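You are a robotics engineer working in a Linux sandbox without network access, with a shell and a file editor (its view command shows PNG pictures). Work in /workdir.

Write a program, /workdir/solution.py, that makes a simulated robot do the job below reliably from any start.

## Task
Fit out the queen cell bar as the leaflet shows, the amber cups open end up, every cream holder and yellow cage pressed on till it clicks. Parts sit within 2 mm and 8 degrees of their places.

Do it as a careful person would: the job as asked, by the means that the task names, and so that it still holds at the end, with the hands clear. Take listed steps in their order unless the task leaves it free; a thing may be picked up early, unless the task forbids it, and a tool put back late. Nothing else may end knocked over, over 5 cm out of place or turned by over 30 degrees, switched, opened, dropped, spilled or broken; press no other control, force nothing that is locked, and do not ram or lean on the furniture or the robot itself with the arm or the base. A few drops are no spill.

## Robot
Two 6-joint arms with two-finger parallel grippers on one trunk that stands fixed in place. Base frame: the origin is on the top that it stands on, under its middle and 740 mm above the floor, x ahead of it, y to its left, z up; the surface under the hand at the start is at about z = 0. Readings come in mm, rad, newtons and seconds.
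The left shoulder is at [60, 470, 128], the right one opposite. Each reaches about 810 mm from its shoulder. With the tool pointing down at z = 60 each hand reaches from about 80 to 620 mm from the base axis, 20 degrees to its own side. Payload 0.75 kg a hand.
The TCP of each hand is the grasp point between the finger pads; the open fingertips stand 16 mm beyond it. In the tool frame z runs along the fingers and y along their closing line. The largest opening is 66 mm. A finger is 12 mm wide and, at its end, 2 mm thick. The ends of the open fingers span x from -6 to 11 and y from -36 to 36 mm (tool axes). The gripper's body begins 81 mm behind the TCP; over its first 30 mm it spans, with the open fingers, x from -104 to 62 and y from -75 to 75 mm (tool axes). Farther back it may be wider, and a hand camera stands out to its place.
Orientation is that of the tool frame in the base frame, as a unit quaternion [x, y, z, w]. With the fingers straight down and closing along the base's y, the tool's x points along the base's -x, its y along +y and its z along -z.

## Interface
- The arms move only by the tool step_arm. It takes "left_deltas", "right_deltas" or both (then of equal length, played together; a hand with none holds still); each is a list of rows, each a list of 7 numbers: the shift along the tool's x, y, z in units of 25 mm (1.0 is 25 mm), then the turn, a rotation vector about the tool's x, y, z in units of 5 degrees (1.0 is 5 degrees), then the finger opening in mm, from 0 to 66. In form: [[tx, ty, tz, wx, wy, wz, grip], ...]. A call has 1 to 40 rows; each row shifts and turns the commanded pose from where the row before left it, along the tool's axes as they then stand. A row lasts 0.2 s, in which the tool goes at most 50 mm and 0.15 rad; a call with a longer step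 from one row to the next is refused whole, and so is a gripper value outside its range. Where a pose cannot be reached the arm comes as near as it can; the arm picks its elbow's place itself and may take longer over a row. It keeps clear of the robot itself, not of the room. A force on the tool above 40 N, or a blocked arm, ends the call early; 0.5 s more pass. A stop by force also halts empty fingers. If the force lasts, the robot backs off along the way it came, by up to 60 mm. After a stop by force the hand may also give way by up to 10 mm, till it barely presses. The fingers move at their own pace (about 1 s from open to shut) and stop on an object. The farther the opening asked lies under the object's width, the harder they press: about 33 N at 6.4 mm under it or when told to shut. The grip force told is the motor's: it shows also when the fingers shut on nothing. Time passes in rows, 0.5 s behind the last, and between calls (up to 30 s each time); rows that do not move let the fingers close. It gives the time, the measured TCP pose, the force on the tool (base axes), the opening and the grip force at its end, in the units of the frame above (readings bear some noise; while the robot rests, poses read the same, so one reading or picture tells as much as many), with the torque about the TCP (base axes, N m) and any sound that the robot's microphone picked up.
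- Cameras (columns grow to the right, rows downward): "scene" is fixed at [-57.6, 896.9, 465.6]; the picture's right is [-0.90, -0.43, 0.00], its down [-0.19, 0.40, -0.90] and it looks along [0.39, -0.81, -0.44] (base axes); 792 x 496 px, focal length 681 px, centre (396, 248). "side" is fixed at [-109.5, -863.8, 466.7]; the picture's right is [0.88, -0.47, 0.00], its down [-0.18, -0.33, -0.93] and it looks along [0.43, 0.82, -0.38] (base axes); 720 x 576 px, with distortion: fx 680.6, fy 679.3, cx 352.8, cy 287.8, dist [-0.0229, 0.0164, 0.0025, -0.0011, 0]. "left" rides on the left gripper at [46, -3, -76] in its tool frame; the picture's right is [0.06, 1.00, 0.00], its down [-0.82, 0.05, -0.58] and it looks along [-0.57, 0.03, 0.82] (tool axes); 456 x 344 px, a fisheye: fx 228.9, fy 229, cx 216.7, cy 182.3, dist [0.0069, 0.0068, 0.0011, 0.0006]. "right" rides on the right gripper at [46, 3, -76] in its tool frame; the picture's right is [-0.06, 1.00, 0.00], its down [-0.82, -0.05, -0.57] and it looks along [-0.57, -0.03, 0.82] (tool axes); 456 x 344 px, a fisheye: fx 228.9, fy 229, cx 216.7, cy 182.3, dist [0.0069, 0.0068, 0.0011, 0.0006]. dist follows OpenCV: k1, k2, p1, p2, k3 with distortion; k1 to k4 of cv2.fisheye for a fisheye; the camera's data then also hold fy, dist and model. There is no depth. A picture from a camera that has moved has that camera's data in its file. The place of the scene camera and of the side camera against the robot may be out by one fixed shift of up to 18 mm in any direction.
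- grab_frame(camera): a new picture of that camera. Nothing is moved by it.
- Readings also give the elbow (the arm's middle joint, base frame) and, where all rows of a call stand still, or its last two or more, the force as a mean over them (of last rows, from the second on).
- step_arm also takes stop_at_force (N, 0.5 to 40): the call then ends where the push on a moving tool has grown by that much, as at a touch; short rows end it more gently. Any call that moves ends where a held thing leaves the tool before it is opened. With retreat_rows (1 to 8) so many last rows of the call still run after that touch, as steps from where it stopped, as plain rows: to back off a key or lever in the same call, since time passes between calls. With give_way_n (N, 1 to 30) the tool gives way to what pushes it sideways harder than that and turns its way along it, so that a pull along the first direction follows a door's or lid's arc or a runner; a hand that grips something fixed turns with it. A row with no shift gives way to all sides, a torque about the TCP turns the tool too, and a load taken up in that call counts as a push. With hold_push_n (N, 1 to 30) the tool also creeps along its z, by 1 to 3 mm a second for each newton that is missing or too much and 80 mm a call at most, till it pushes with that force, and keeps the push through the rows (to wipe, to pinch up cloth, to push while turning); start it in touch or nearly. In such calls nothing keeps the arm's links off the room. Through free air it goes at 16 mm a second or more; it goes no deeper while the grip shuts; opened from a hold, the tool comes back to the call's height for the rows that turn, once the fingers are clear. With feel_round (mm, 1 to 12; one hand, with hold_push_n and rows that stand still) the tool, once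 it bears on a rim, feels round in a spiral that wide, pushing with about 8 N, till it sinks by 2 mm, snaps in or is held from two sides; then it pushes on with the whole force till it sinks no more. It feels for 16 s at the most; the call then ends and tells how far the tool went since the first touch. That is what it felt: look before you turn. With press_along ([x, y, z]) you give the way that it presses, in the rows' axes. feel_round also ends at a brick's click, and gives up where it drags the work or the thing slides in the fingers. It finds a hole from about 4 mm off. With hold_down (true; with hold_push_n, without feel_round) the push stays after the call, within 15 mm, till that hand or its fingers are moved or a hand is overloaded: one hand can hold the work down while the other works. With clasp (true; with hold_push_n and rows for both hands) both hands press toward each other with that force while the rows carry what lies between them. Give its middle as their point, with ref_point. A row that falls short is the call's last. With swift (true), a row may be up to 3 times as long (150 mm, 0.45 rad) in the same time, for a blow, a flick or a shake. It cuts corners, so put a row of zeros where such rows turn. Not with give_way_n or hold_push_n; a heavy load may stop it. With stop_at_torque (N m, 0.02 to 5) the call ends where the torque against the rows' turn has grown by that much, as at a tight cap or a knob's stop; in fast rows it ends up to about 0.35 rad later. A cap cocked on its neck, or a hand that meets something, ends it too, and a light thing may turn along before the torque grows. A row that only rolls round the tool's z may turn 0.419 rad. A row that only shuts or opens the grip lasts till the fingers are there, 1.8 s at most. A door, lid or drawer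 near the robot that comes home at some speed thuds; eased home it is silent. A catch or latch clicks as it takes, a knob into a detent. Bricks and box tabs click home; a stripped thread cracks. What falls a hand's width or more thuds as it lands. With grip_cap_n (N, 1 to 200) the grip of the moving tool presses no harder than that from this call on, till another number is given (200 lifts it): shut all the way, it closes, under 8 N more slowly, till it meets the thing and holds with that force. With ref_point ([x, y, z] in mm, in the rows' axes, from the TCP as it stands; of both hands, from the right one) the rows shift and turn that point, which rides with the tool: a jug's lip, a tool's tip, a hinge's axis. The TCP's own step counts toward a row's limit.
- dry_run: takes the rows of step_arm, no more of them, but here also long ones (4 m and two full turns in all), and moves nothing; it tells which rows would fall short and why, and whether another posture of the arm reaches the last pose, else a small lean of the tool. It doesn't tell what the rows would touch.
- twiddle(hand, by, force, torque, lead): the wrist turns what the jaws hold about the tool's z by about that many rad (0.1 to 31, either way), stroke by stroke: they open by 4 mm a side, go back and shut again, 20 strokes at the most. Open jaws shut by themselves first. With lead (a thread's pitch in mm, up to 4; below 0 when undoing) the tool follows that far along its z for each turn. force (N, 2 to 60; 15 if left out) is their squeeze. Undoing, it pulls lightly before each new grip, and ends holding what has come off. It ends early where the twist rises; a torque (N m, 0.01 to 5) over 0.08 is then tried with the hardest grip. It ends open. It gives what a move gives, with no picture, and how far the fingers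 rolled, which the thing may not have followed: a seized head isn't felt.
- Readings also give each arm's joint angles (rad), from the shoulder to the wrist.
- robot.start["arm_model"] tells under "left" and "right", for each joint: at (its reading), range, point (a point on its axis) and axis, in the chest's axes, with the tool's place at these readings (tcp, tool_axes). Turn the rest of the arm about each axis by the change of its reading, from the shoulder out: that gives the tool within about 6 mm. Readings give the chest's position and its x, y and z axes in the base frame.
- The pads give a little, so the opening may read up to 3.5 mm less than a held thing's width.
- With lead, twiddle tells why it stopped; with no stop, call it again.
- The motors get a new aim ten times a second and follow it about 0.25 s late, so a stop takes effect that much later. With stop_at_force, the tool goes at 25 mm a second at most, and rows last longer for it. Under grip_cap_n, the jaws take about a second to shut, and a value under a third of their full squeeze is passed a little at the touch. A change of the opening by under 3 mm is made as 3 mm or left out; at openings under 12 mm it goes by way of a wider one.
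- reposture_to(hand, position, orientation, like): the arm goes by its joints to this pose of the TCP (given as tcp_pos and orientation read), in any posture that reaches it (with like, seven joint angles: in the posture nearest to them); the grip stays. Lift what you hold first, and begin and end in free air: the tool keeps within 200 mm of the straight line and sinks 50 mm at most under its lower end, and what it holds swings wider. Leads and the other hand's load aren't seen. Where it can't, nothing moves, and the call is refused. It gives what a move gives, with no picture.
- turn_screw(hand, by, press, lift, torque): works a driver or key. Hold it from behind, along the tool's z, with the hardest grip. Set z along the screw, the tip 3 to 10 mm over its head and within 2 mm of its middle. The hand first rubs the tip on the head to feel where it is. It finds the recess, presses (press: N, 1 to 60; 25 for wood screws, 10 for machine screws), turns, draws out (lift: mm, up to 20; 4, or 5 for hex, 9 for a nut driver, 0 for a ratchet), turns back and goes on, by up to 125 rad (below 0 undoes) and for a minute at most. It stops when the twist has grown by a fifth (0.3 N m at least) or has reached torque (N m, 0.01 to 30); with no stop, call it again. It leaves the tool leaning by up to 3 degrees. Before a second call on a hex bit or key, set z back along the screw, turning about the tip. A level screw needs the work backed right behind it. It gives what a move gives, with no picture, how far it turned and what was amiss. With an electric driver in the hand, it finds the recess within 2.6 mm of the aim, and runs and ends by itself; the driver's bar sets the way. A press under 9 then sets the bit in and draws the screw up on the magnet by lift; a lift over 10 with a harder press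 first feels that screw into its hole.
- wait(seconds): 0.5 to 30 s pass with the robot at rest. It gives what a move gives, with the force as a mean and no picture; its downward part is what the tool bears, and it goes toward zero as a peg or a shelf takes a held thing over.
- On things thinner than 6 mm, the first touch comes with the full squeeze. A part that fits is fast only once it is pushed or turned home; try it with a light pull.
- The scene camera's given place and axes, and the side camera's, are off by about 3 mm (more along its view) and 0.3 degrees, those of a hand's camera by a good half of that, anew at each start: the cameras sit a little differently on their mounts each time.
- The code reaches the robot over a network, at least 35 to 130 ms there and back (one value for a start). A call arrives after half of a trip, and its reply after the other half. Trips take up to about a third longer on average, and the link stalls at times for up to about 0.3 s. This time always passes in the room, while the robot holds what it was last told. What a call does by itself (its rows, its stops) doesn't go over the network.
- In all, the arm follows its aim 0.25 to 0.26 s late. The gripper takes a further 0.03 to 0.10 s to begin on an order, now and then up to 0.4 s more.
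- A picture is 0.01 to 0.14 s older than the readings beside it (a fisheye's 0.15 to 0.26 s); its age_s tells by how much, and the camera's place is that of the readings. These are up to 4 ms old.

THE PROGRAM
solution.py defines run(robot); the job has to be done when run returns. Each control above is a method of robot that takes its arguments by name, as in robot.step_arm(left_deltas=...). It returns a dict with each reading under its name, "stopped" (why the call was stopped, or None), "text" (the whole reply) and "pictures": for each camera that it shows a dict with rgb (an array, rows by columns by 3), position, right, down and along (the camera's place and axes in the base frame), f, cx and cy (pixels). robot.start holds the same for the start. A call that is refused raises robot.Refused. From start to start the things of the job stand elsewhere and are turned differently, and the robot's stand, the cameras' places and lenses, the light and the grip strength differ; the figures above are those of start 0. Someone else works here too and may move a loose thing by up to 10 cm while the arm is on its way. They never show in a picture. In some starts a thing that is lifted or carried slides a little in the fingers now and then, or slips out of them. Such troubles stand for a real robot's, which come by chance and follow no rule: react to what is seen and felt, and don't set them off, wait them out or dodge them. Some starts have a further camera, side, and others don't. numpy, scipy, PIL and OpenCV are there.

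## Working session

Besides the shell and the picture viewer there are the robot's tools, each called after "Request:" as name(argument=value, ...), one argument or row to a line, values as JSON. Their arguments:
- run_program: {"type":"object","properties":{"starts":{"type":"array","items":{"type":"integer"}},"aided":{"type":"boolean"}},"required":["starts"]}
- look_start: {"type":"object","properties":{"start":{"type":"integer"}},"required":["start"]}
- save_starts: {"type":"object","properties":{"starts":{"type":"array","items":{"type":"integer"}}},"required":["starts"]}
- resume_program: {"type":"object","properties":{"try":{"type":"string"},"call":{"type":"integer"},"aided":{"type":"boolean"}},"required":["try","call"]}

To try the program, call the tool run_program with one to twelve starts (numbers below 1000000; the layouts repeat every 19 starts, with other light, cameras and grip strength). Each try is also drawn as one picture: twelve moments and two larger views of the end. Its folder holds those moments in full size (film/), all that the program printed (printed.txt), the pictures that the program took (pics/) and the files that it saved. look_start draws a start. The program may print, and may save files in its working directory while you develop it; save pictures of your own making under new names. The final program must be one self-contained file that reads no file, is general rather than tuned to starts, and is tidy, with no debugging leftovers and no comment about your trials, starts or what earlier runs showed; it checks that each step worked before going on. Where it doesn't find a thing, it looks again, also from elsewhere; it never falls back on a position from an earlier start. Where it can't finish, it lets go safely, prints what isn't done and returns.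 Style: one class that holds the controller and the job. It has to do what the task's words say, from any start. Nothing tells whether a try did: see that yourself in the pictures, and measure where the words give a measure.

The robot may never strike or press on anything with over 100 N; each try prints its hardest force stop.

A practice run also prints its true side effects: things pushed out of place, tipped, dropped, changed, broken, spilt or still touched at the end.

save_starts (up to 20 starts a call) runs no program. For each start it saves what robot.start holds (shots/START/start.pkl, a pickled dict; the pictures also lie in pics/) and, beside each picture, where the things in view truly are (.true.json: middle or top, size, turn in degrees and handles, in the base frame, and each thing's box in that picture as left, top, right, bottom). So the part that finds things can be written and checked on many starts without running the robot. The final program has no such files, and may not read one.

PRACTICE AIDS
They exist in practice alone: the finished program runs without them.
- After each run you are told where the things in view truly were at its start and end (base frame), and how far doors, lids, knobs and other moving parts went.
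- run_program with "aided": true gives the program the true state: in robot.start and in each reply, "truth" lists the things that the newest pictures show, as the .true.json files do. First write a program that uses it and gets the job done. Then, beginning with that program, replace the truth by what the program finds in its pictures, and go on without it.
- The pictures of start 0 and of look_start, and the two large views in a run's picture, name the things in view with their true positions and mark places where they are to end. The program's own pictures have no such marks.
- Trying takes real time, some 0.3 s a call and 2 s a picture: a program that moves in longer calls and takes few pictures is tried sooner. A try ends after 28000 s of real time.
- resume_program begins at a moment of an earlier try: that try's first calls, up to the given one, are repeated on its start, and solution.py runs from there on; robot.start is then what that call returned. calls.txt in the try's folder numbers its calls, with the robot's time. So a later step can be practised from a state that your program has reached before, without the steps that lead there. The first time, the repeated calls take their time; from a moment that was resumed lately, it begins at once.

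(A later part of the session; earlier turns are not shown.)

View /workdir/runs/043_start229/film.png

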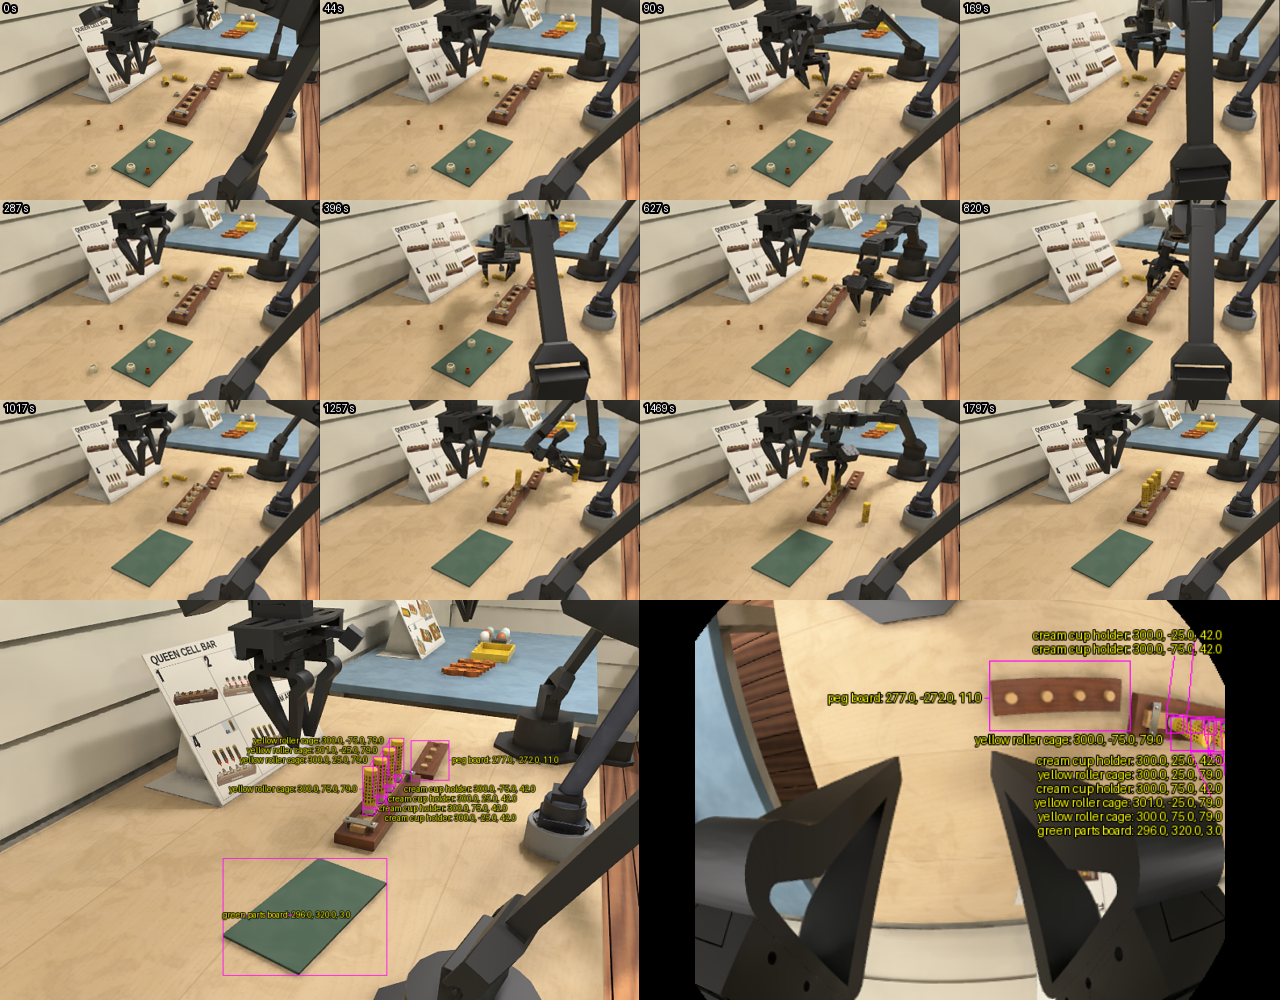

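```bash
cd /workdir; cat t60.py; cat t67.py; ls runs/043_start229; ls runs/043_start229/film; python3 t60.py 043_start229 70
```

```text
from devlib import *
import json
M=load()
run=sys.argv[1]
fs=sorted(glob.glob(f'/workdir/runs/{run}/pics/*.png'),key=lambda f:int(os.path.basename(f).split('_')[0]))
fs=[f for f in fs if not os.path.basename(f).startswith('000') and ('left' in f or 'right' in f)]
print(len(fs))
for i,f in enumerate(fs[:int(sys.argv[2])]):
    d=json.load(open(f[:-3]+'json'))
    p=np.array(d['position']); al=np.array(d['along'])
    print(i,os.path.basename(f),p.round(0),al.round(2))
from devlib import *
r=sys.argv[1]; L=sys.argv[2:]
W=Image.new('RGB',(456*3,344*((len(L)+2)//3)))
for i,s in enumerate(L):
    im=Image.open(glob.glob(f'runs/{r}/pics/{int(s):03d}_*.png')[0]).convert('RGB'); ImageDraw.Draw(im).text((5,5),s,fill=(255,0,255)); W.paste(im,(456*(i%3),344*(i//3)))
W.save('v/a.png')
calls.txt
film
film.png
pics
printed.txt
solution.py
00_0s.png
01_44s.png
02_90s.png
03_169s.png
04_287s.png
05_396s.png
06_627s.png
07_820s.png
08_1017s.png
09_1257s.png
10_1469s.png
11_1797s.png
218
0 004_left.png [276. 369. 333.] [ 0.56  0.04 -0.83]
1 010_right.png [ 350. -467.  280.] [ 0.56 -0.03 -0.83]
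2 016_left.png [220. 417. 380.] [ 0.5   0.03 -0.86]
3 020_left.png [323. 445. 371.] [ 0.69  0.03 -0.72]
4 024_left.png [324. 197. 372.] [ 0.69  0.03 -0.73]
5 027_left.png [229. 116. 383.] [ 0.51  0.03 -0.86]
6 031_left.png [107. 204. 382.] [ 0.53  0.03 -0.85]
7 037_right.png [ 219. -416.  382.] [ 0.51 -0.03 -0.86]
8 041_right.png [ 322. -448.  372.] [ 0.68 -0.04 -0.73]
9 045_right.png [ 326. -198.  371.] [ 0.69 -0.03 -0.73]
10 048_right.png [ 229. -115.  381.] [ 0.51 -0.03 -0.86]
11 052_right.png [ 108. -206.  381.] [ 0.53 -0.04 -0.85]
12 056_right.png [242. -63. 263.] [ 0.58 -0.03 -0.81]
13 060_right.png [281. -12. 264.] [ 0.07 -0.56 -0.82]
14 064_right.png [ 221. -184.  220.] [ 0.47  0.73 -0.5 ]
15 068_right.png [333. -70. 192.] [-0.57  0.04 -0.82]
16 072_right.png [406. -10. 120.] [-0.74  0.65 -0.17]
17 078_right.png [157. -73. 119.] [ 0.98 -0.01 -0.2 ]
18 083_right.png [ 327. -208.  119.] [-0.14  0.97 -0.17]
19 087_right.png [268. -94. 192.] [-0.15 -0.09 -0.98]
20 091_right.png [262.  80. 190.] [-0.18  0.03 -0.98]
21 096_right.png [ 292. -108.  192.] [-0.04 -0.16 -0.99]
22 100_right.png [333. -63. 191.] [ 0.18  0.07 -0.98]
23 105_left.png [262. 105. 263.] [ 0.47 -0.35 -0.81]
24 108_left.png [228. 192. 220.] [ 0.47 -0.73 -0.5 ]
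25 112_left.png [228.  45. 220.] [ 0.46 -0.73 -0.5 ]
26 116_left.png [392.  38. 165.] [-0.82  0.26 -0.51]
27 119_left.png [369. 189. 123.] [-0.46 -0.87 -0.17]
28 124_left.png [281. -25. 163.] [ 0.12  0.85 -0.51]
29 129_left.png [325.  47. 193.] [-0.46  0.34 -0.82]
30 134_left.png [170. 116. 122.] [ 0.93 -0.31 -0.18]
31 137_left.png [290. -42. 192.] [-0.05  0.17 -0.98]
32 142_left.png [325. 204. 123.] [-0.12 -0.98 -0.17]
33 145_left.png [273.  94. 193.] [-0.16  0.08 -0.98]
34 150_left.png [169.  23. 123.] [ 0.92  0.35 -0.18]
35 155_left.png [224. 415. 381.] [ 0.52  0.04 -0.86]
36 158_left.png [324. 447. 368.] [ 0.69  0.02 -0.72]
37 161_left.png [326. 195. 371.] [ 0.69  0.01 -0.72]
38 164_left.png [232. 113. 383.] [ 0.51  0.   -0.86]
39 168_left.png [110. 202. 380.] [ 0.54  0.01 -0.84]
40 173_right.png [ 223. -418.  379.] [ 0.52  0.   -0.85]
41 176_right.png [ 324. -450.  368.] [ 0.69 -0.01 -0.72]
42 180_right.png [ 328. -197.  367.] [ 0.69  0.   -0.73]
43 183_right.png [ 233. -113.  378.] [ 0.5   0.   -0.86]
44 186_right.png [ 110. -203.  378.] [ 0.53  0.   -0.85]
45 191_left.png [375. 431. 158.] [ 0.54  0.22 -0.81]
46 194_left.png [422. 343. 118.] [-0.17  0.88 -0.44]
47 197_left.png [432. 405. 134.] [-0.29  0.48 -0.82]
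48 205_left.png [428. 406. 130.] [-0.3   0.48 -0.82]
49 208_left.png [253.  68. 163.] [ 0.59  0.01 -0.81]
50 218_left.png [252.  70. 145.] [ 0.58  0.01 -0.81]
51 234_left.png [254.  69. 165.] [ 0.58  0.01 -0.81]
52 238_left.png [335.  12. 141.] [ 0.44 -0.71 -0.55]
53 241_left.png [441.  53.  92.] [-0.45 -0.87 -0.17]
54 247_right.png [352. -74. 157.] [ 0.46  0.38 -0.81]
55 250_right.png [ 431. -142.  118.] [-0.41  0.81 -0.42]
56 253_right.png [407. -83. 128.] [-0.43  0.39 -0.81]
57 260_right.png [407. -83. 125.] [-0.43  0.39 -0.82]
58 264_right.png [341. -24. 159.] [-0.58  0.04 -0.81]
59 272_right.png [344. -24. 142.] [-0.57  0.03 -0.82]
60 288_right.png [344. -21. 162.] [-0.58  0.02 -0.82]
61 293_left.png [289. 407. 160.] [ 0.59  0.02 -0.81]
62 296_left.png [302. 305. 123.] [ 0.14  0.89 -0.44]
63 299_left.png [357. 378. 139.] [-0.44  0.35 -0.83]
64 308_left.png [353. 379. 136.] [-0.44  0.35 -0.83]
65 311_left.png [253.  19. 165.] [ 0.59  0.   -0.81]
66 318_left.png [254.  20. 144.] [ 0.58  0.01 -0.82]
67 334_left.png [254.  21. 165.] [ 0.57  0.02 -0.82]
68 337_left.png [296. 277. 160.] [ 0.55  0.21 -0.81]
69 340_left.png [269. 377. 125.] [ 0.49 -0.76 -0.42]
```

```bash
cd /workdir; python3 t60.py 043_start229 300 | tail -82 | awk '{printf "%s | ", $0; if (NR%2==0) print ""}'
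```

```text
136 742_right.png [ 235. -115.  379.] [ 0.51  0.   -0.86] | 137 745_right.png [ 107. -203.  377.] [ 0.53  0.   -0.85] | 
138 748_right.png [ 401. -194.  160.] [ 0.44 -0.36 -0.82] | 139 752_right.png [ 300. -170.   88.] [ 0.92 -0.35 -0.19] | 
140 755_right.png [ 334. -189.   78.] [ 0.95 -0.25 -0.19] | 141 763_right.png [ 333. -190.   78.] [ 0.95 -0.24 -0.19] | 
142 767_right.png [ 419. -291.  174.] [-0.06  0.14 -0.99] | 143 781_right.png [ 370. -251.  182.] [ 0.54 -0.2  -0.82] | 
144 784_right.png [ 353. -354.  146.] [ 0.48  0.77 -0.41] | 145 787_right.png [ 407. -306.  180.] [-0.08  0.59 -0.8 ] | 
146 799_right.png [ 407. -307.  182.] [-0.07  0.58 -0.81] | 147 802_right.png [342. -72. 212.] [-0.58  0.04 -0.81] | 
148 808_right.png [342. -73. 200.] [-0.57  0.03 -0.82] | 149 826_right.png [342. -72. 226.] [-0.58  0.   -0.81] | 
150 829_right.png [ 222. -359.  158.] [-0.42  0.4  -0.81] | 151 832_right.png [ 328. -341.   92.] [-0.98  0.05 -0.19] | 
152 837_right.png [ 151. -366.  137.] [ 0.5   0.28 -0.82] | 153 845_right.png [ 153. -365.  137.] [ 0.5   0.29 -0.81] | 
154 848_right.png [ 130. -190.  144.] [-0.31 -0.47 -0.83] | 155 855_right.png [ 132. -222.  160.] [-0.55 -0.16 -0.82] | 
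156 858_right.png [ 195. -147.   95.] [-0.78 -0.6  -0.19] | 157 861_right.png [  99. -224.  145.] [ 0.09  0.16 -0.98] | 
158 868_right.png [  98. -224.  143.] [ 0.09  0.16 -0.98] | 159 871_right.png [ 196. -175.   92.] [-0.94 -0.31  0.14] | 
160 881_right.png [ 116. -178.  181.] [-0.31 -0.49 -0.82] | 161 884_right.png [ 202. -238.  144.] [-0.84  0.34 -0.42] | 
162 887_right.png [ 145. -192.  182.] [-0.55 -0.16 -0.82] | 163 898_right.png [ 143. -193.  181.] [-0.55 -0.16 -0.82] | 
164 901_right.png [343. -24. 215.] [-0.58  0.04 -0.82] | 165 916_right.png [340. -22. 195.] [-0.58  0.04 -0.81] | 
166 920_right.png [341. -23. 196.] [-0.58  0.03 -0.82] | 167 931_right.png [342. -23. 199.] [-0.59  0.03 -0.81] | 
168 947_right.png [344. -21. 228.] [-0.59  0.03 -0.81] | 169 950_right.png [ 279. -437.  161.] [-0.26  0.52 -0.81] | 
170 954_right.png [ 336. -343.  122.] [-0.71 -0.55 -0.45] | 171 957_right.png [ 256. -409.  148.] [ 0.18  0.07 -0.98] | 
172 967_right.png [ 257. -408.  149.] [ 0.19  0.07 -0.98] | 173 970_right.png [ 394. -417.   84.] [-0.77 -0.62  0.12] | 
174 979_right.png [ 349. -467.  184.] [-0.53 -0.18 -0.83] | 175 982_right.png [ 297. -376.  144.] [ 0.15 -0.89 -0.44] | 
176 985_right.png [ 346. -445.  184.] [-0.28 -0.48 -0.83] | 177 993_right.png [ 343. -442.  182.] [-0.29 -0.48 -0.83] | 
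178 997_right.png [339.  28. 213.] [-0.57  0.04 -0.82] | 179 1005_right.png [199.  77. 187.] [-0.56 -0.17 -0.81] | 
180 1020_right.png [326.  10. 189.] [-0.43  0.41 -0.81] | 181 1023_right.png [339.  12. 171.] [-0.39  0.73 -0.56] | 
182 1028_left.png [222. 416. 379.] [ 0.52  0.02 -0.86] | 183 1031_left.png [327. 445. 371.] [ 0.7   0.02 -0.72] | 
184 1034_left.png [326. 197. 372.] [ 0.7   0.01 -0.72] | 185 1037_left.png [229. 112. 381.] [ 0.52  0.01 -0.86] | 
186 1040_left.png [108. 204. 381.] [ 0.53  0.01 -0.85] | 187 1045_right.png [ 223. -418.  378.] [ 0.51 -0.   -0.86] | 
188 1048_right.png [ 327. -448.  368.] [ 0.69 -0.01 -0.72] | 189 1051_right.png [ 326. -199.  368.] [ 0.69  0.01 -0.72] | 
190 1054_right.png [ 234. -113.  378.] [ 0.5   0.   -0.86] | 191 1057_right.png [ 111. -202.  378.] [ 0.53 -0.01 -0.85] | 
192 1062_right.png [126.  63. 182.] [ 0.57  0.   -0.82] | 193 1065_right.png [141. -36. 146.] [ 0.18  0.9  -0.4 ] | 
194 1070_left.png [141.  88. 185.] [ 0.32 -0.5  -0.81] | 195 1073_left.png [237. 121. 147.] [-0.66 -0.61 -0.43] | 
196 1076_left.png [202.  61. 184.] [-0.57 -0.04 -0.82] | 197 1086_left.png [200.  58. 184.] [-0.57 -0.04 -0.82] | 
198 1089_left.png [340.  74. 218.] [-0.57 -0.05 -0.82] | 199 1100_left.png [341.  73. 201.] [-0.57 -0.04 -0.82] | 
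200 1120_left.png [342.  72. 228.] [-0.58 -0.03 -0.82] | 201 1125_right.png [ 434. -166.  158.] [ 0.55  0.2  -0.81] | 
202 1128_right.png [411. -58. 122.] [ 0.44 -0.78 -0.44] | 203 1131_right.png [ 449. -117.  134.] [ 0.28 -0.5  -0.82] | 
204 1143_right.png [ 448. -119.  134.] [ 0.26 -0.5  -0.82] | 205 1146_right.png [465. -93. 147.] [-0.11 -0.54 -0.83] | 
206 1162_right.png [458. -96. 159.] [-0.12 -0.55 -0.83] | 207 1165_right.png [ 440. -196.  145.] [ 0.16  0.76 -0.63] | 
208 1168_right.png [ 451. -137.  148.] [-0.04 -0.16 -0.99] | 209 1176_right.png [ 450. -138.  148.] [-0.05 -0.16 -0.99] | 
210 1180_right.png [ 474. -227.   91.] [-0.13  0.98  0.17] | 211 1190_right.png [ 488. -137.  181.] [-0.53  0.23 -0.82] | 
212 1193_right.png [ 439. -229.  146.] [ 0.19  0.89 -0.41] | 213 1196_right.png [ 462. -170.  181.] [-0.07  0.59 -0.81] | 
214 1211_right.png [ 462. -170.  181.] [-0.08  0.59 -0.81] | 215 1214_right.png [344.  26. 215.] [-0.58  0.04 -0.82] | 
216 1221_right.png [341.  26. 199.] [-0.58  0.04 -0.81] | 217 1241_right.png [341.  27. 229.] [-0.58  0.03 -0.81] | 
```

```bash
cd /workdir; python3 t67.py 043_start229 826 901 916 920 931 947 997 1005 1020 1023 1120 1241; grep -n -E "^(9[0-4][0-9]|99[0-9]|100[0-5]) " runs/043_start229/calls.txt | cut -c1-200 | head -5; sed -n 900,905p runs/043_start229/calls.txt | cut -c1-300
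```

```text
900:900 1371.8 s step_arm
901:901 1372.5 s step_arm
902:902 1374.1 s step_arm
903:903 1374.9 s step_arm
904:904 1375.7 s step_arm
900 1371.8 s step_arm
901 1372.5 s step_arm
902 1374.1 s step_arm
903 1374.9 s step_arm
904 1375.7 s step_arm
905 1376.5 s step_arm
```

View /workdir/v/a.png

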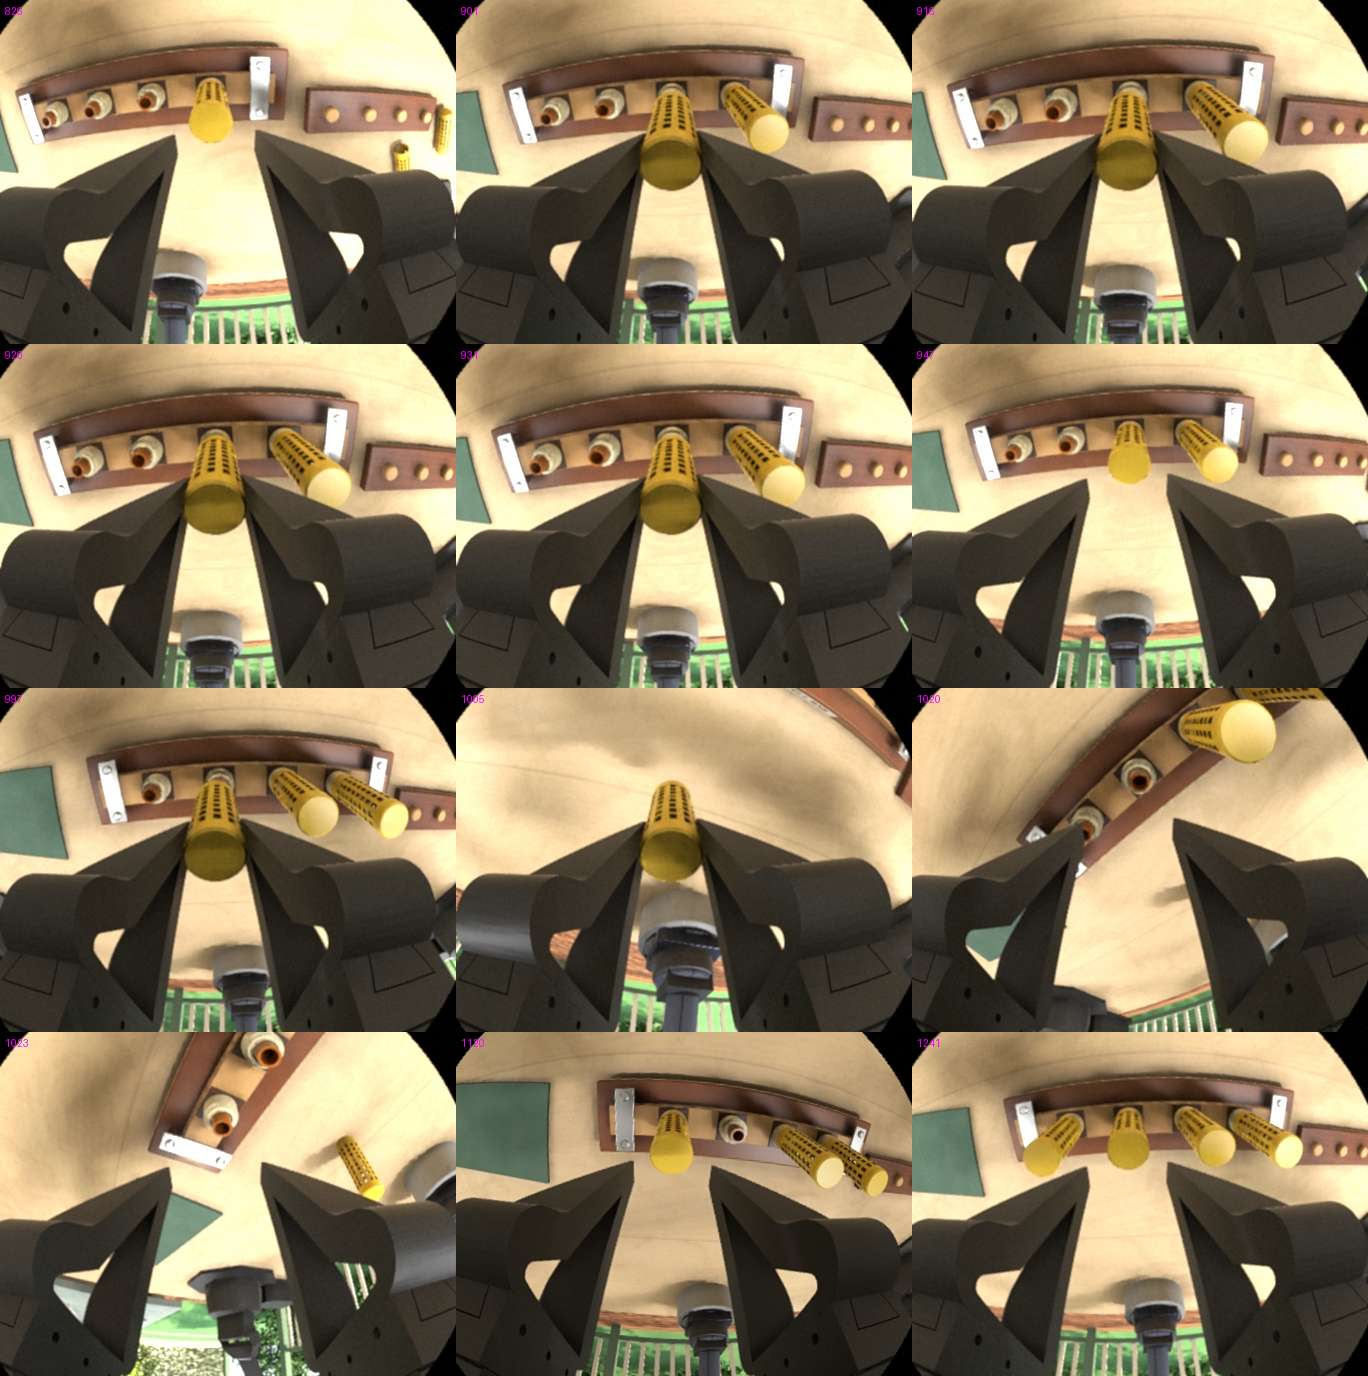

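Request:
run_program(
  starts=[82,83,84,85,86,87,88,89,90,91,92,93],
)

```text
start 82: the program ran to its end; ended at 1755 s after 1062 calls; force stops 0; side effects: none; picture: runs/044_start82/film.png
truly, at the start (base frame, mm): amber cell cup middle [266.0, 254.0, 12.0], turned -57.0 degrees; amber cell cup middle [258.0, 197.0, 12.0], turned 7.0 degrees; amber cell cup middle [241.0, 145.0, 12.0], turned -170.0 degrees; amber cell cup middle [285.0, 47.0, 12.0], turned -164.0 degrees; cream cup holder middle [482.0, 279.0, 8.0], turned 136.0 degrees; yellow roller cage middle [408.0, -96.0, 12.0], turned 72.0 degrees; cream cup holder middle [298.0, 187.0, 13.0], turned -87.0 degrees; yellow roller cage middle [398.0, -487.0, 12.0], turned -65.0 degrees; cream cup holder middle [117.0, -3.0, 8.0], turned -104.0 degrees; yellow roller cage middle [382.0, -322.0, 12.0], turned 80.0 degrees; cream cup holder middle [193.0, -138.0, 8.0], turned -162.0 degrees; yellow roller cage middle [269.0, -409.0, 12.0], turned 155.0 degrees; green parts board middle [295.0, 151.0, 3.0], turned -87.0 degrees; leaflet middle [571.0, -136.0, 133.0], turned -93.0 degrees; peg board middle [320.0, -468.0, 11.0], turned -95.0 degrees
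truly, at the end (base frame, mm): amber cell cup middle [250.0, -75.0, 51.0], turned -56.0 degrees; amber cell cup middle [250.0, -175.0, 51.0], turned 86.0 degrees; amber cell cup middle [250.0, -225.0, 52.0], turned -50.0 degrees; amber cell cup middle [250.0, -125.0, 51.0], turned -77.0 degrees; cream cup holder middle [250.0, -75.0, 42.0], turned -125.0 degrees; yellow roller cage middle [250.0, -175.0, 79.0], turned -34.0 degrees; cream cup holder middle [250.0, -125.0, 42.0], turned 154.0 degrees; yellow roller cage middle [250.0, -75.0, 79.0], turned -74.0 degrees; cream cup holder middle [250.0, -175.0, 42.0], turned 76.0 degrees; yellow roller cage middle [250.0, -225.0, 79.0], turned 162.0 degrees; cream cup holder middle [250.0, -225.0, 42.0], turned -141.0 degrees; yellow roller cage middle [250.0, -125.0, 79.0], turned 158.0 degrees; peg board middle [320.0, -468.0, 11.0], turned -95.0 degrees; green parts board middle [295.0, 151.0, 3.0], turned -87.0 degrees

start 83: the program ran to its end; ended at 1843 s after 1194 calls; force stops 0; side effects: none; picture: runs/044_start83/film.png
truly, at the start (base frame, mm): amber cell cup middle [240.0, 206.0, 12.0], turned -121.0 degrees; amber cell cup middle [226.0, 178.0, 12.0], turned 162.0 degrees; amber cell cup middle [188.0, 121.0, 12.0], turned -121.0 degrees; amber cell cup middle [434.0, -2.0, 7.0], turned 149.0 degrees; cream cup holder middle [153.0, 309.0, 8.0], turned 30.0 degrees; yellow roller cage middle [298.0, -524.0, 12.0], turned 7.0 degrees; cream cup holder middle [265.0, 132.0, 13.0], turned -121.0 degrees; yellow roller cage middle [231.0, -229.0, 12.0], turned 107.0 degrees; cream cup holder middle [239.0, 89.0, 13.0], turned -121.0 degrees; yellow roller cage middle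 [368.0, -374.0, 11.0], turned -1.0 degrees; cream cup holder middle [464.0, -224.0, 8.0], turned -148.0 degrees; yellow roller cage middle [462.0, -393.0, 12.0], turned 175.0 degrees; green parts board middle [227.0, 126.0, 3.0], turned -121.0 degrees; peg board middle [315.0, -367.0, 11.0], turned -83.0 degrees; leaflet middle [645.0, -152.0, 133.0], turned -85.0 degrees
truly, at the end (base frame, mm): amber cell cup middle [300.0, -125.0, 52.0], turned 69.0 degrees; amber cell cup middle [300.0, -75.0, 51.0], turned -139.0 degrees; amber cell cup middle [300.0, -175.0, 51.0], turned -161.0 degrees; amber cell cup middle [300.0, -25.0, 52.0], turned -132.0 degrees; cream cup holder middle [300.0, -25.0, 42.0], turned -12.0 degrees; yellow roller cage middle [300.0, -25.0, 79.0], turned 78.0 degrees; cream cup holder middle [300.0, -175.0, 42.0], turned -122.0 degrees; yellow roller cage middle [300.0, -75.0, 79.0], turned -25.0 degrees; cream cup holder middle [300.0, -125.0, 42.0], turned -162.0 degrees; yellow roller cage middle [300.0, -125.0, 79.0], turned -124.0 degrees; cream cup holder middle [300.0, -75.0, 42.0], turned -70.0 degrees; yellow roller cage middle [300.0, -175.0, 79.0], turned 145.0 degrees; peg board middle [315.0, -367.0, 11.0], turned -83.0 degrees; green parts board middle [227.0, 126.0, 3.0], turned -121.0 degrees
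Looking again: the cage is no longer there.

start 84: the program ran to its end; ended at 1889 s after 1192 calls; force stops 0; side effects: none; picture: runs/044_start84/film.png
truly, at the start (base frame, mm): amber cell cup middle [261.0, 212.0, 7.0], turned 169.0 degrees; amber cell cup middle [341.0, 105.0, 12.0], turned -92.0 degrees; amber cell cup middle [339.0, 55.0, 12.0], turned -92.0 degrees; amber cell cup middle [337.0, 5.0, 12.0], turned -92.0 degrees; cream cup holder middle [460.0, 239.0, 8.0], turned -27.0 degrees; yellow roller cage middle [207.0, -334.0, 12.0], turned 122.0 degrees; cream cup holder middle [401.0, 103.0, 13.0], turned -92.0 degrees; yellow roller cage middle [338.0, -405.0, 18.0], turned -15.0 degrees; cream cup holder middle [220.0, 174.0, 8.0], turned -60.0 degrees; yellow roller cage middle [358.0, -173.0, 12.0], turned -99.0 degrees; cream cup holder middle [353.0, -120.0, 8.0], turned 175.0 degrees; yellow roller cage middle [387.0, -580.0, 12.0], turned 89.0 degrees; green parts board middle [370.0, 79.0, 3.0], turned -92.0 degrees; leaflet middle [588.0, -22.0, 133.0], turned -79.0 degrees; peg board middle [314.0, -504.0, 11.0], turned -73.0 degrees
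truly, at the end (base frame, mm): amber cell cup middle [250.0, -175.0, 51.0], turned -144.0 degrees; amber cell cup middle [250.0, -225.0, 51.0], turned -1.0 degrees; amber cell cup middle [250.0, -75.0, 52.0], turned 5.0 degrees; amber cell cup middle [250.0, -125.0, 51.0], turned 45.0 degrees; cream cup holder middle [250.0, -175.0, 42.0], turned -84.0 degrees; yellow roller cage middle [250.0, -225.0, 79.0], turned 120.0 degrees; cream cup holder middle [250.0, -225.0, 42.0], turned -111.0 degrees; yellow roller cage middle [250.0, -125.0, 79.0], turned -166.0 degrees; cream cup holder middle [250.0, -75.0, 42.0], turned 59.0 degrees; yellow roller cage middle [250.0, -175.0, 79.0], turned 163.0 degrees; cream cup holder middle [250.0, -125.0, 42.0], turned -66.0 degrees; yellow roller cage middle [250.0, -75.0, 79.0], turned -178.0 degrees; peg board middle [314.0, -502.0, 11.0], turned -73.0 degrees
Looking again: the holder is no longer there.

start 85: the program ran to its end; ended at 1904 s after 1180 calls; force stops 0; side effects: none; picture: runs/044_start85/film.png
truly, at the start (base frame, mm): amber cell cup middle [184.0, 322.0, 12.0], turned 28.0 degrees; amber cell cup middle [170.0, 275.0, 12.0], turned -90.0 degrees; amber cell cup middle [170.0, 225.0, 12.0], turned -90.0 degrees; amber cell cup middle [122.0, 195.0, 6.0], turned 91.0 degrees; cream cup holder middle [312.0, 380.0, 8.0], turned 160.0 degrees; yellow roller cage middle [255.0, -93.0, 12.0], turned 30.0 degrees; cream cup holder middle [204.0, 265.0, 13.0], turned 3.0 degrees; yellow roller cage middle [322.0, -503.0, 12.0], turned 102.0 degrees; cream cup holder middle [312.0, 218.0, 8.0], turned -58.0 degrees; yellow roller cage middle [221.0, -351.0, 12.0], turned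 155.0 degrees; cream cup holder middle [223.0, 80.0, 8.0], turned 49.0 degrees; yellow roller cage middle [246.0, -296.0, 12.0], turned -133.0 degrees; leaflet middle [488.0, 38.0, 133.0], turned -97.0 degrees; green parts board middle [200.0, 250.0, 3.0], turned -90.0 degrees; peg board middle [314.0, -323.0, 11.0], turned -87.0 degrees
truly, at the end (base frame, mm): amber cell cup middle [150.0, -25.0, 51.0], turned 88.0 degrees; amber cell cup middle [150.0, -75.0, 51.0], turned -13.0 degrees; amber cell cup middle [150.0, -125.0, 52.0], turned 86.0 degrees; amber cell cup middle [150.0, 25.0, 51.0], turned -133.0 degrees; cream cup holder middle [150.0, 25.0, 42.0], turned 40.0 degrees; yellow roller cage middle [150.0, -25.0, 79.0], turned -128.0 degrees; cream cup holder middle [150.0, -125.0, 42.0], turned 45.0 degrees; yellow roller cage middle [150.0, -75.0, 79.0], turned 128.0 degrees; cream cup holder middle [150.0, -25.0, 42.0], turned -78.0 degrees; yellow roller cage middle [150.0, 25.0, 79.0], turned 44.0 degrees; cream cup holder middle [150.0, -75.0, 42.0], turned 10.0 degrees; yellow roller cage middle [150.0, -125.0, 79.0], turned -47.0 degrees; peg board middle [314.0, -323.0, 11.0], turned -87.0 degrees; green parts board middle [200.0, 250.0, 3.0], turned -90.0 degrees

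start 86: the program ran to its end; ended at 1583 s after 1009 calls; force stops 0; side effects: none; picture: runs/044_start86/film.png
truly, at the start (base frame, mm): amber cell cup middle [269.0, 405.0, 12.0], turned -83.0 degrees; amber cell cup middle [275.0, 355.0, 12.0], turned -83.0 degrees; amber cell cup middle [281.0, 305.0, 12.0], turned -83.0 degrees; amber cell cup middle [287.0, 256.0, 12.0], turned -83.0 degrees; cream cup holder middle [241.0, 439.0, 11.0], turned -165.0 degrees; yellow roller cage middle [167.0, -158.0, 12.0], turned 163.0 degrees; cream cup holder middle [153.0, 284.0, 8.0], turned 114.0 degrees; yellow roller cage middle [353.0, -334.0, 12.0], turned 161.0 degrees; cream cup holder middle [341.0, 312.0, 13.0], turned -83.0 degrees; yellow roller cage middle [319.0, -420.0, 12.0], turned 55.0 degrees; cream cup holder middle [59.0, 83.0, 8.0], turned -132.0 degrees; yellow roller cage middle [323.0, -239.0, 12.0], turned 116.0 degrees; peg board middle [244.0, -314.0, 11.0], turned -89.0 degrees; green parts board middle [308.0, 334.0, 3.0], turned -83.0 degrees; leaflet middle [539.0, 64.0, 133.0], turned -77.0 degrees
truly, at the end (base frame, mm): amber cell cup middle [200.0, -75.0, 51.0], turned 118.0 degrees; amber cell cup middle [200.0, -25.0, 51.0], turned -41.0 degrees; amber cell cup middle [200.0, 75.0, 52.0], turned -40.0 degrees; amber cell cup middle [200.0, 25.0, 51.0], turned 155.0 degrees; cream cup holder middle [200.0, -75.0, 42.0], turned 129.0 degrees; yellow roller cage middle [200.0, 75.0, 79.0], turned 5.0 degrees; cream cup holder middle [200.0, 75.0, 42.0], turned 75.0 degrees; yellow roller cage middle [200.0, -75.0, 79.0], turned -180.0 degrees; cream cup holder middle [200.0, -25.0, 42.0],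 turned -165.0 degrees; yellow roller cage middle [200.0, 25.0, 79.0], turned -94.0 degrees; cream cup holder middle [200.0, 25.0, 42.0], turned -119.0 degrees; yellow roller cage middle [200.0, -25.0, 79.0], turned -171.0 degrees; peg board middle [244.0, -314.0, 11.0], turned -89.0 degrees; green parts board middle [308.0, 334.0, 3.0], turned -83.0 degrees
Looking again: no holder is where one seemed to be.

start 87: the program ran to its end; ended at 1668 s after 1132 calls; force stops 0; side effects: none; picture: runs/044_start87/film.png
truly, at the start (base frame, mm): amber cell cup middle [388.0, 207.0, 7.0], turned 121.0 degrees; amber cell cup middle [252.0, 299.0, 12.0], turned -87.0 degrees; amber cell cup middle [254.0, 249.0, 12.0], turned -87.0 degrees; amber cell cup middle [243.0, 209.0, 12.0], turned -146.0 degrees; cream cup holder middle [331.0, 458.0, 8.0], turned 17.0 degrees; yellow roller cage middle [194.0, -310.0, 12.0], turned -106.0 degrees; cream cup holder middle [312.0, 302.0, 13.0], turned -87.0 degrees; yellow roller cage middle [389.0, -161.0, 12.0], turned -127.0 degrees; cream cup holder middle [289.0, 253.0, 13.0], turned -95.0 degrees; yellow roller cage middle [249.0, -419.0, 12.0], turned 126.0 degrees; cream cup holder middle [379.0, 70.0, 8.0], turned -99.0 degrees; yellow roller cage middle [200.0, -210.0, 12.0], turned 146.0 degrees; green parts board middle [283.0, 276.0, 3.0], turned -87.0 degrees; leaflet middle [596.0, -68.0, 133.0], turned -94.0 degrees; peg board middle [310.0, -350.0, 11.0], turned -90.0 degrees
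truly, at the end (base frame, mm): amber cell cup middle [250.0, 25.0, 51.0], turned 141.0 degrees; amber cell cup middle [250.0, -75.0, 52.0], turned 114.0 degrees; amber cell cup middle [250.0, -25.0, 51.0], turned 133.0 degrees; amber cell cup middle [250.0, -125.0, 52.0], turned 13.0 degrees; cream cup holder middle [250.0, 25.0, 42.0], turned -103.0 degrees; yellow roller cage middle [250.0, -125.0, 79.0], turned 175.0 degrees; cream cup holder middle [250.0, -75.0, 42.0], turned 152.0 degrees; yellow roller cage middle [250.0, -75.0, 79.0], turned -41.0 degrees; cream cup holder middle [250.0, -125.0, 42.0], turned -137.0 degrees; yellow roller cage middle [250.0, 25.0, 79.0], turned 19.0 degrees; cream cup holder middle [250.0, -25.0, 42.0], turned -19.0 degrees; yellow roller cage middle [250.0, -25.0, 79.0], turned 61.0 degrees; peg board middle [310.0, -350.0, 11.0], turned -90.0 degrees; green parts board middle [283.0, 276.0, 3.0], turned -87.0 degrees

start 88: the program ran to its end; ended at 1508 s after 972 calls; force stops 0; side effects: none; picture: runs/044_start88/film.png
truly, at the start (base frame, mm): amber cell cup middle [393.0, 356.0, 7.0], turned -28.0 degrees; amber cell cup middle [182.0, 309.0, 12.0], turned -69.0 degrees; amber cell cup middle [199.0, 262.0, 12.0], turned -69.0 degrees; amber cell cup middle [307.0, 129.0, 7.0], turned 130.0 degrees; cream cup holder middle [364.0, 278.0, 8.0], turned -55.0 degrees; yellow roller cage middle [400.0, -300.0, 12.0], turned -40.0 degrees; cream cup holder middle [316.0, 337.0, 8.0], turned 114.0 degrees; yellow roller cage middle [414.0, -236.0, 12.0], turned -96.0 degrees; cream cup holder middle [255.0, 283.0, 13.0], turned -69.0 degrees; yellow roller cage middle [202.0, -314.0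, 12.0], turned -73.0 degrees; cream cup holder middle [328.0, 18.0, 8.0], turned 34.0 degrees; yellow roller cage middle [211.0, -370.0, 12.0], turned 163.0 degrees; green parts board middle [219.0, 296.0, 3.0], turned -69.0 degrees; leaflet middle [558.0, -50.0, 133.0], turned -91.0 degrees; peg board middle [310.0, -350.0, 11.0], turned -90.0 degrees
truly, at the end (base frame, mm): amber cell cup middle [250.0, 25.0, 51.0], turned 179.0 degrees; amber cell cup middle [250.0, -75.0, 51.0], turned 124.0 degrees; amber cell cup middle [250.0, -125.0, 52.0], turned 132.0 degrees; amber cell cup middle [250.0, -25.0, 51.0], turned 175.0 degrees; cream cup holder middle [250.0, -25.0, 42.0], turned -136.0 degrees; yellow roller cage middle [250.0, -25.0, 79.0], turned 160.0 degrees; cream cup holder middle [250.0, 25.0, 42.0], turned 75.0 degrees; yellow roller cage middle [250.0, 25.0, 79.0], turned 180.0 degrees; cream cup holder middle [250.0, -75.0, 42.0], turned -129.0 degrees; yellow roller cage middle [250.0, -75.0, 79.0], turned -162.0 degrees; cream cup holder middle [250.0, -125.0, 42.0], turned 113.0 degrees; yellow roller cage middle [250.0, -125.0, 79.0], turned 179.0 degrees; peg board middle [310.0, -350.0, 11.0], turned -90.0 degrees; green parts board middle [218.0, 296.0, 3.0], turned -69.0 degrees

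start 89: the program ran to its end; ended at 1981 s after 1258 calls; force stops 0; side effects: none; picture: runs/044_start89/film.png
truly, at the start (base frame, mm): amber cell cup middle [281.0, 286.0, 12.0], turned -20.0 degrees; amber cell cup middle [296.0, 207.0, 12.0], turned -99.0 degrees; amber cell cup middle [456.0, 97.0, 7.0], turned -25.0 degrees; amber cell cup middle [383.0, 48.0, 7.0], turned -96.0 degrees; cream cup holder middle [157.0, 350.0, 8.0], turned 99.0 degrees; yellow roller cage middle [277.0, -465.0, 12.0], turned -50.0 degrees; cream cup holder middle [355.0, 197.0, 13.0], turned -99.0 degrees; yellow roller cage middle [413.0, -68.0, 12.0], turned 102.0 degrees; cream cup holder middle [454.0, 24.0, 8.0], turned 40.0 degrees; yellow roller cage middle [437.0, -335.0, 12.0], turned 176.0 degrees; cream cup holder middle [369.0, -179.0, 8.0], turned -152.0 degrees; yellow roller cage middle [371.0, -243.0, 12.0], turned -32.0 degrees; green parts board middle [322.0, 177.0, 3.0], turned -99.0 degrees; leaflet middle [631.0, -145.0, 133.0], turned -87.0 degrees; peg board middle [360.0, -400.0, 11.0], turned -90.0 degrees
truly, at the end (base frame, mm): amber cell cup middle [300.0, -125.0, 51.0], turned 164.0 degrees; amber cell cup middle [300.0, -175.0, 51.0], turned -18.0 degrees; amber cell cup middle [300.0, -75.0, 52.0], turned -78.0 degrees; amber cell cup middle [300.0, -25.0, 52.0], turned 71.0 degrees; cream cup holder middle [300.0, -25.0, 42.0], turned -43.0 degrees; yellow roller cage middle [300.0, -75.0, 79.0], turned 163.0 degrees; cream cup holder middle [300.0, -175.0, 42.0], turned 141.0 degrees; yellow roller cage middle [300.0, -25.0, 79.0], turned 120.0 degrees; cream cup holder middle [300.0, -125.0, 42.0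], turned -160.0 degrees; yellow roller cage middle [300.0, -125.0, 79.0], turned 101.0 degrees; cream cup holder middle [300.0, -75.0, 42.0], turned -72.0 degrees; yellow roller cage middle [300.0, -175.0, 79.0], turned -30.0 degrees; peg board middle [360.0, -400.0, 11.0], turned -90.0 degrees; green parts board middle [322.0, 177.0, 3.0], turned -99.0 degrees
Looking again: no cage is where one seemed to be.

start 90: the program ran to its end; ended at 2172 s after 1289 calls; force stops 0; side effects: none; picture: runs/044_start90/film.png
truly, at the start (base frame, mm): amber cell cup middle [265.0, 242.0, 12.0], turned 12.0 degrees; amber cell cup middle [299.0, 198.0, 12.0], turned -179.0 degrees; amber cell cup middle [271.0, 121.0, 12.0], turned -89.0 degrees; amber cell cup middle [168.0, -15.0, 7.0], turned -26.0 degrees; cream cup holder middle [199.0, 157.0, 8.0], turned 12.0 degrees; yellow roller cage middle [222.0, -542.0, 18.0], turned 139.0 degrees; cream cup holder middle [456.0, 128.0, 8.0], turned -172.0 degrees; yellow roller cage middle [235.0, -456.0, 18.0], turned -145.0 degrees; cream cup holder middle [331.0, 122.0, 13.0], turned -89.0 degrees; yellow roller cage middle [189.0, -373.0, 12.0], turned -97.0 degrees; cream cup holder middle [329.0, -1.0, 8.0], turned -149.0 degrees; yellow roller cage middle [400.0, -446.0, 12.0], turned -17.0 degrees; green parts board middle [301.0, 147.0, 3.0], turned -89.0 degrees; leaflet middle [548.0, -203.0, 133.0], turned -106.0 degrees; peg board middle [282.0, -490.0, 11.0], turned -102.0 degrees
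truly, at the end (base frame, mm): amber cell cup middle [250.0, -125.0, 52.0], turned -148.0 degrees; amber cell cup middle [250.0, -75.0, 51.0], turned 48.0 degrees; amber cell cup middle [250.0, -175.0, 51.0], turned -132.0 degrees; amber cell cup middle [250.0, -225.0, 51.0], turned 45.0 degrees; cream cup holder middle [250.0, -75.0, 42.0], turned 12.0 degrees; yellow roller cage middle [250.0, -225.0, 79.0], turned 156.0 degrees; cream cup holder middle [250.0, -175.0, 42.0], turned 69.0 degrees; yellow roller cage middle [250.0, -75.0, 79.0], turned 28.0 degrees; cream cup holder middle [250.0, -225.0, 42.0], turned 168.0 degrees; yellow roller cage middle [250.0, -175.0, 79.0], turned -174.0 degrees; cream cup holder middle [250.0, -125.0, 42.0], turned -90.0 degrees; yellow roller cage middle [250.0, -125.0, 79.0], turned 17.0 degrees; peg board middle [282.0, -490.0, 11.0], turned -102.0 degrees; green parts board middle [301.0, 147.0, 3.0], turned -89.0 degrees; leaflet middle [548.0, -203.0, 133.0], turned -106.0 degrees
A cup does not sit right; it is taken up again.

start 91: the program ran to its end; ended at 2057 s after 1249 calls; force stops 0; side effects: none; picture: runs/044_start91/film.png
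truly, at the start (base frame, mm): amber cell cup middle [197.0, 193.0, 7.0], turned 179.0 degrees; amber cell cup middle [250.0, 209.0, 6.0], turned -98.0 degrees; amber cell cup middle [294.0, 183.0, 12.0], turned -95.0 degrees; amber cell cup middle [441.0, 41.0, 7.0], turned 147.0 degrees; cream cup holder middle [227.0, 330.0, 8.0], turned -68.0 degrees; yellow roller cage middle [316.0, -89.0, 12.0], turned -112.0 degrees; cream cup holder middle [134.0, 198.0, 8.0], turned -137.0 degrees; yellow roller cage middle [246.0, -439.0, 12.0], turned 106.0 degrees; cream cup holder middle [354.0, 178.0, 13.0], turned -95.0 degrees; yellow roller cage middle [393.0, -226.0, 12.0], turned 139.0 degrees; cream cup holder middle [382.0, 11.0, 8.0], turned -77.0 degrees; yellow roller cage middle [280.0, -329.0, 12.0], turned -131.0 degrees; green parts board middle [326.0, 205.0, 3.0], turned -95.0 degrees; leaflet middle [582.0, -10.0, 133.0], turned -89.0 degrees; peg board middle [359.0, -401.0, 11.0], turned -84.0 degrees
truly, at the end (base frame, mm): amber cell cup middle [250.0, -125.0, 51.0], turned 30.0 degrees; amber cell cup middle [250.0, -75.0, 51.0], turned -28.0 degrees; amber cell cup middle [250.0, -175.0, 51.0], turned -14.0 degrees; amber cell cup middle [250.0, -25.0, 51.0], turned -140.0 degrees; cream cup holder middle [250.0, -75.0, 42.0], turned -88.0 degrees; yellow roller cage middle [250.0, -25.0, 79.0], turned 128.0 degrees; cream cup holder middle [250.0, -25.0, 42.0], turned 165.0 degrees; yellow roller cage middle [250.0, -75.0, 79.0], turned 22.0 degrees; cream cup holder middle [250.0, -175.0, 42.0], turned 168.0 degrees; yellow roller cage middle [250.0, -125.0, 79.0], turned -16.0 degrees; cream cup holder middle [250.0, -125.0, 42.0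], turned 22.0 degrees; yellow roller cage middle [250.0, -175.0, 79.0], turned -176.0 degrees; peg board middle [359.0, -401.0, 11.0], turned -84.0 degrees; green parts board middle [326.0, 205.0, 3.0], turned -95.0 degrees
A cup does not sit right; it is taken up again.

start 92: the program ran to its end; ended at 2047 s after 1317 calls; force stops 0; side effects: none; picture: runs/044_start92/film.png
truly, at the start (base frame, mm): amber cell cup middle [266.0, 296.0, 6.0], turned -99.0 degrees; amber cell cup middle [308.0, 261.0, 12.0], turned -96.0 degrees; amber cell cup middle [304.0, 198.0, 12.0], turned 31.0 degrees; amber cell cup middle [303.0, 127.0, 12.0], turned 0.0 degrees; cream cup holder middle [141.0, 227.0, 8.0], turned 38.0 degrees; yellow roller cage middle [300.0, -243.0, 11.0], turned -11.0 degrees; cream cup holder middle [351.0, 251.0, 13.0], turned 48.0 degrees; yellow roller cage middle [290.0, -605.0, 12.0], turned 82.0 degrees; cream cup holder middle [362.0, 205.0, 13.0], turned -96.0 degrees; yellow roller cage middle [388.0, -246.0, 12.0], turned -44.0 degrees; cream cup holder middle [329.0, 26.0, 8.0], turned 120.0 degrees; yellow roller cage middle [357.0, -178.0, 12.0], turned -76.0 degrees; green parts board middle [335.0, 233.0, 3.0], turned -96.0 degrees; leaflet middle [574.0, -104.0, 133.0], turned -94.0 degrees; peg board middle [225.0, -435.0, 11.0], turned -57.0 degrees
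truly, at the end (base frame, mm): amber cell cup middle [250.0, -75.0, 51.0], turned 96.0 degrees; amber cell cup middle [250.0, -125.0, 51.0], turned 63.0 degrees; amber cell cup middle [250.0, -175.0, 51.0], turned 110.0 degrees; amber cell cup middle [250.0, -25.0, 51.0], turned -142.0 degrees; cream cup holder middle [250.0, -25.0, 42.0], turned -21.0 degrees; yellow roller cage middle [250.0, -125.0, 79.0], turned 13.0 degrees; cream cup holder middle [250.0, -125.0, 42.0], turned -73.0 degrees; yellow roller cage middle [250.0, -175.0, 79.0], turned 134.0 degrees; cream cup holder middle [250.0, -175.0, 42.0], turned 162.0 degrees; yellow roller cage middle [250.0, -25.0, 79.0], turned 178.0 degrees; cream cup holder middle [250.0, -75.0, 42.0], turned 59.0 degrees; yellow roller cage middle [250.0, -75.0, 79.0], turned 124.0 degrees; peg board middle [225.0, -435.0, 11.0], turned -57.0 degrees; green parts board middle [335.0, 233.0, 3.0], turned -96.0 degrees
Looking again: the holder is no longer there.

start 93: the program ran to its end; ended at 1898 s after 1243 calls; force stops 0; side effects: none; picture: runs/044_start93/film.png
truly, at the start (base frame, mm): amber cell cup middle [184.0, 281.0, 12.0], turned -32.0 degrees; amber cell cup middle [151.0, 225.0, 12.0], turned -110.0 degrees; amber cell cup middle [131.0, 155.0, 12.0], turned 114.0 degrees; amber cell cup middle [118.0, 131.0, 12.0], turned -110.0 degrees; cream cup holder middle [253.0, 410.0, 8.0], turned -158.0 degrees; yellow roller cage middle [132.0, -300.0, 12.0], turned 85.0 degrees; cream cup holder middle [208.0, 205.0, 13.0], turned -110.0 degrees; yellow roller cage middle [370.0, -413.0, 12.0], turned -73.0 degrees; cream cup holder middle [191.0, 158.0, 13.0],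 turned -110.0 degrees; yellow roller cage middle [202.0, -326.0, 12.0], turned -104.0 degrees; cream cup holder middle [285.0, -132.0, 8.0], turned 174.0 degrees; yellow roller cage middle [262.0, -237.0, 12.0], turned -89.0 degrees; leaflet middle [548.0, -164.0, 133.0], turned -85.0 degrees; green parts board middle [171.0, 192.0, 3.0], turned -110.0 degrees; peg board middle [260.0, -400.0, 11.0], turned -90.0 degrees
truly, at the end (base frame, mm): amber cell cup middle [200.0, -75.0, 51.0], turned -170.0 degrees; amber cell cup middle [200.0, -25.0, 51.0], turned -31.0 degrees; amber cell cup middle [200.0, -125.0, 51.0], turned 52.0 degrees; amber cell cup middle [200.0, -175.0, 51.0], turned 133.0 degrees; cream cup holder middle [200.0, -25.0, 42.0], turned 141.0 degrees; yellow roller cage middle [200.0, -125.0, 79.0], turned 157.0 degrees; cream cup holder middle [200.0, -75.0, 42.0], turned -169.0 degrees; yellow roller cage middle [200.0, -25.0, 79.0], turned -35.0 degrees; cream cup holder middle [200.0, -175.0, 42.0], turned -1.0 degrees; yellow roller cage middle [200.0, -75.0, 79.0], turned -5.0 degrees; cream cup holder middle [200.0, -125.0, 42.0], turned -127.0 degrees; yellow roller cage middle [200.0, -175.0, 79.0], turned -32.0 degrees; peg board middle [260.0, -400.0, 11.0], turned -90.0 degrees; green parts board middle [171.0, 192.0, 3.0], turned -110.0 degrees; leaflet middle [548.0, -164.0, 133.0], turned -85.0 degrees
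Looking again: the holder is no longer there.
```

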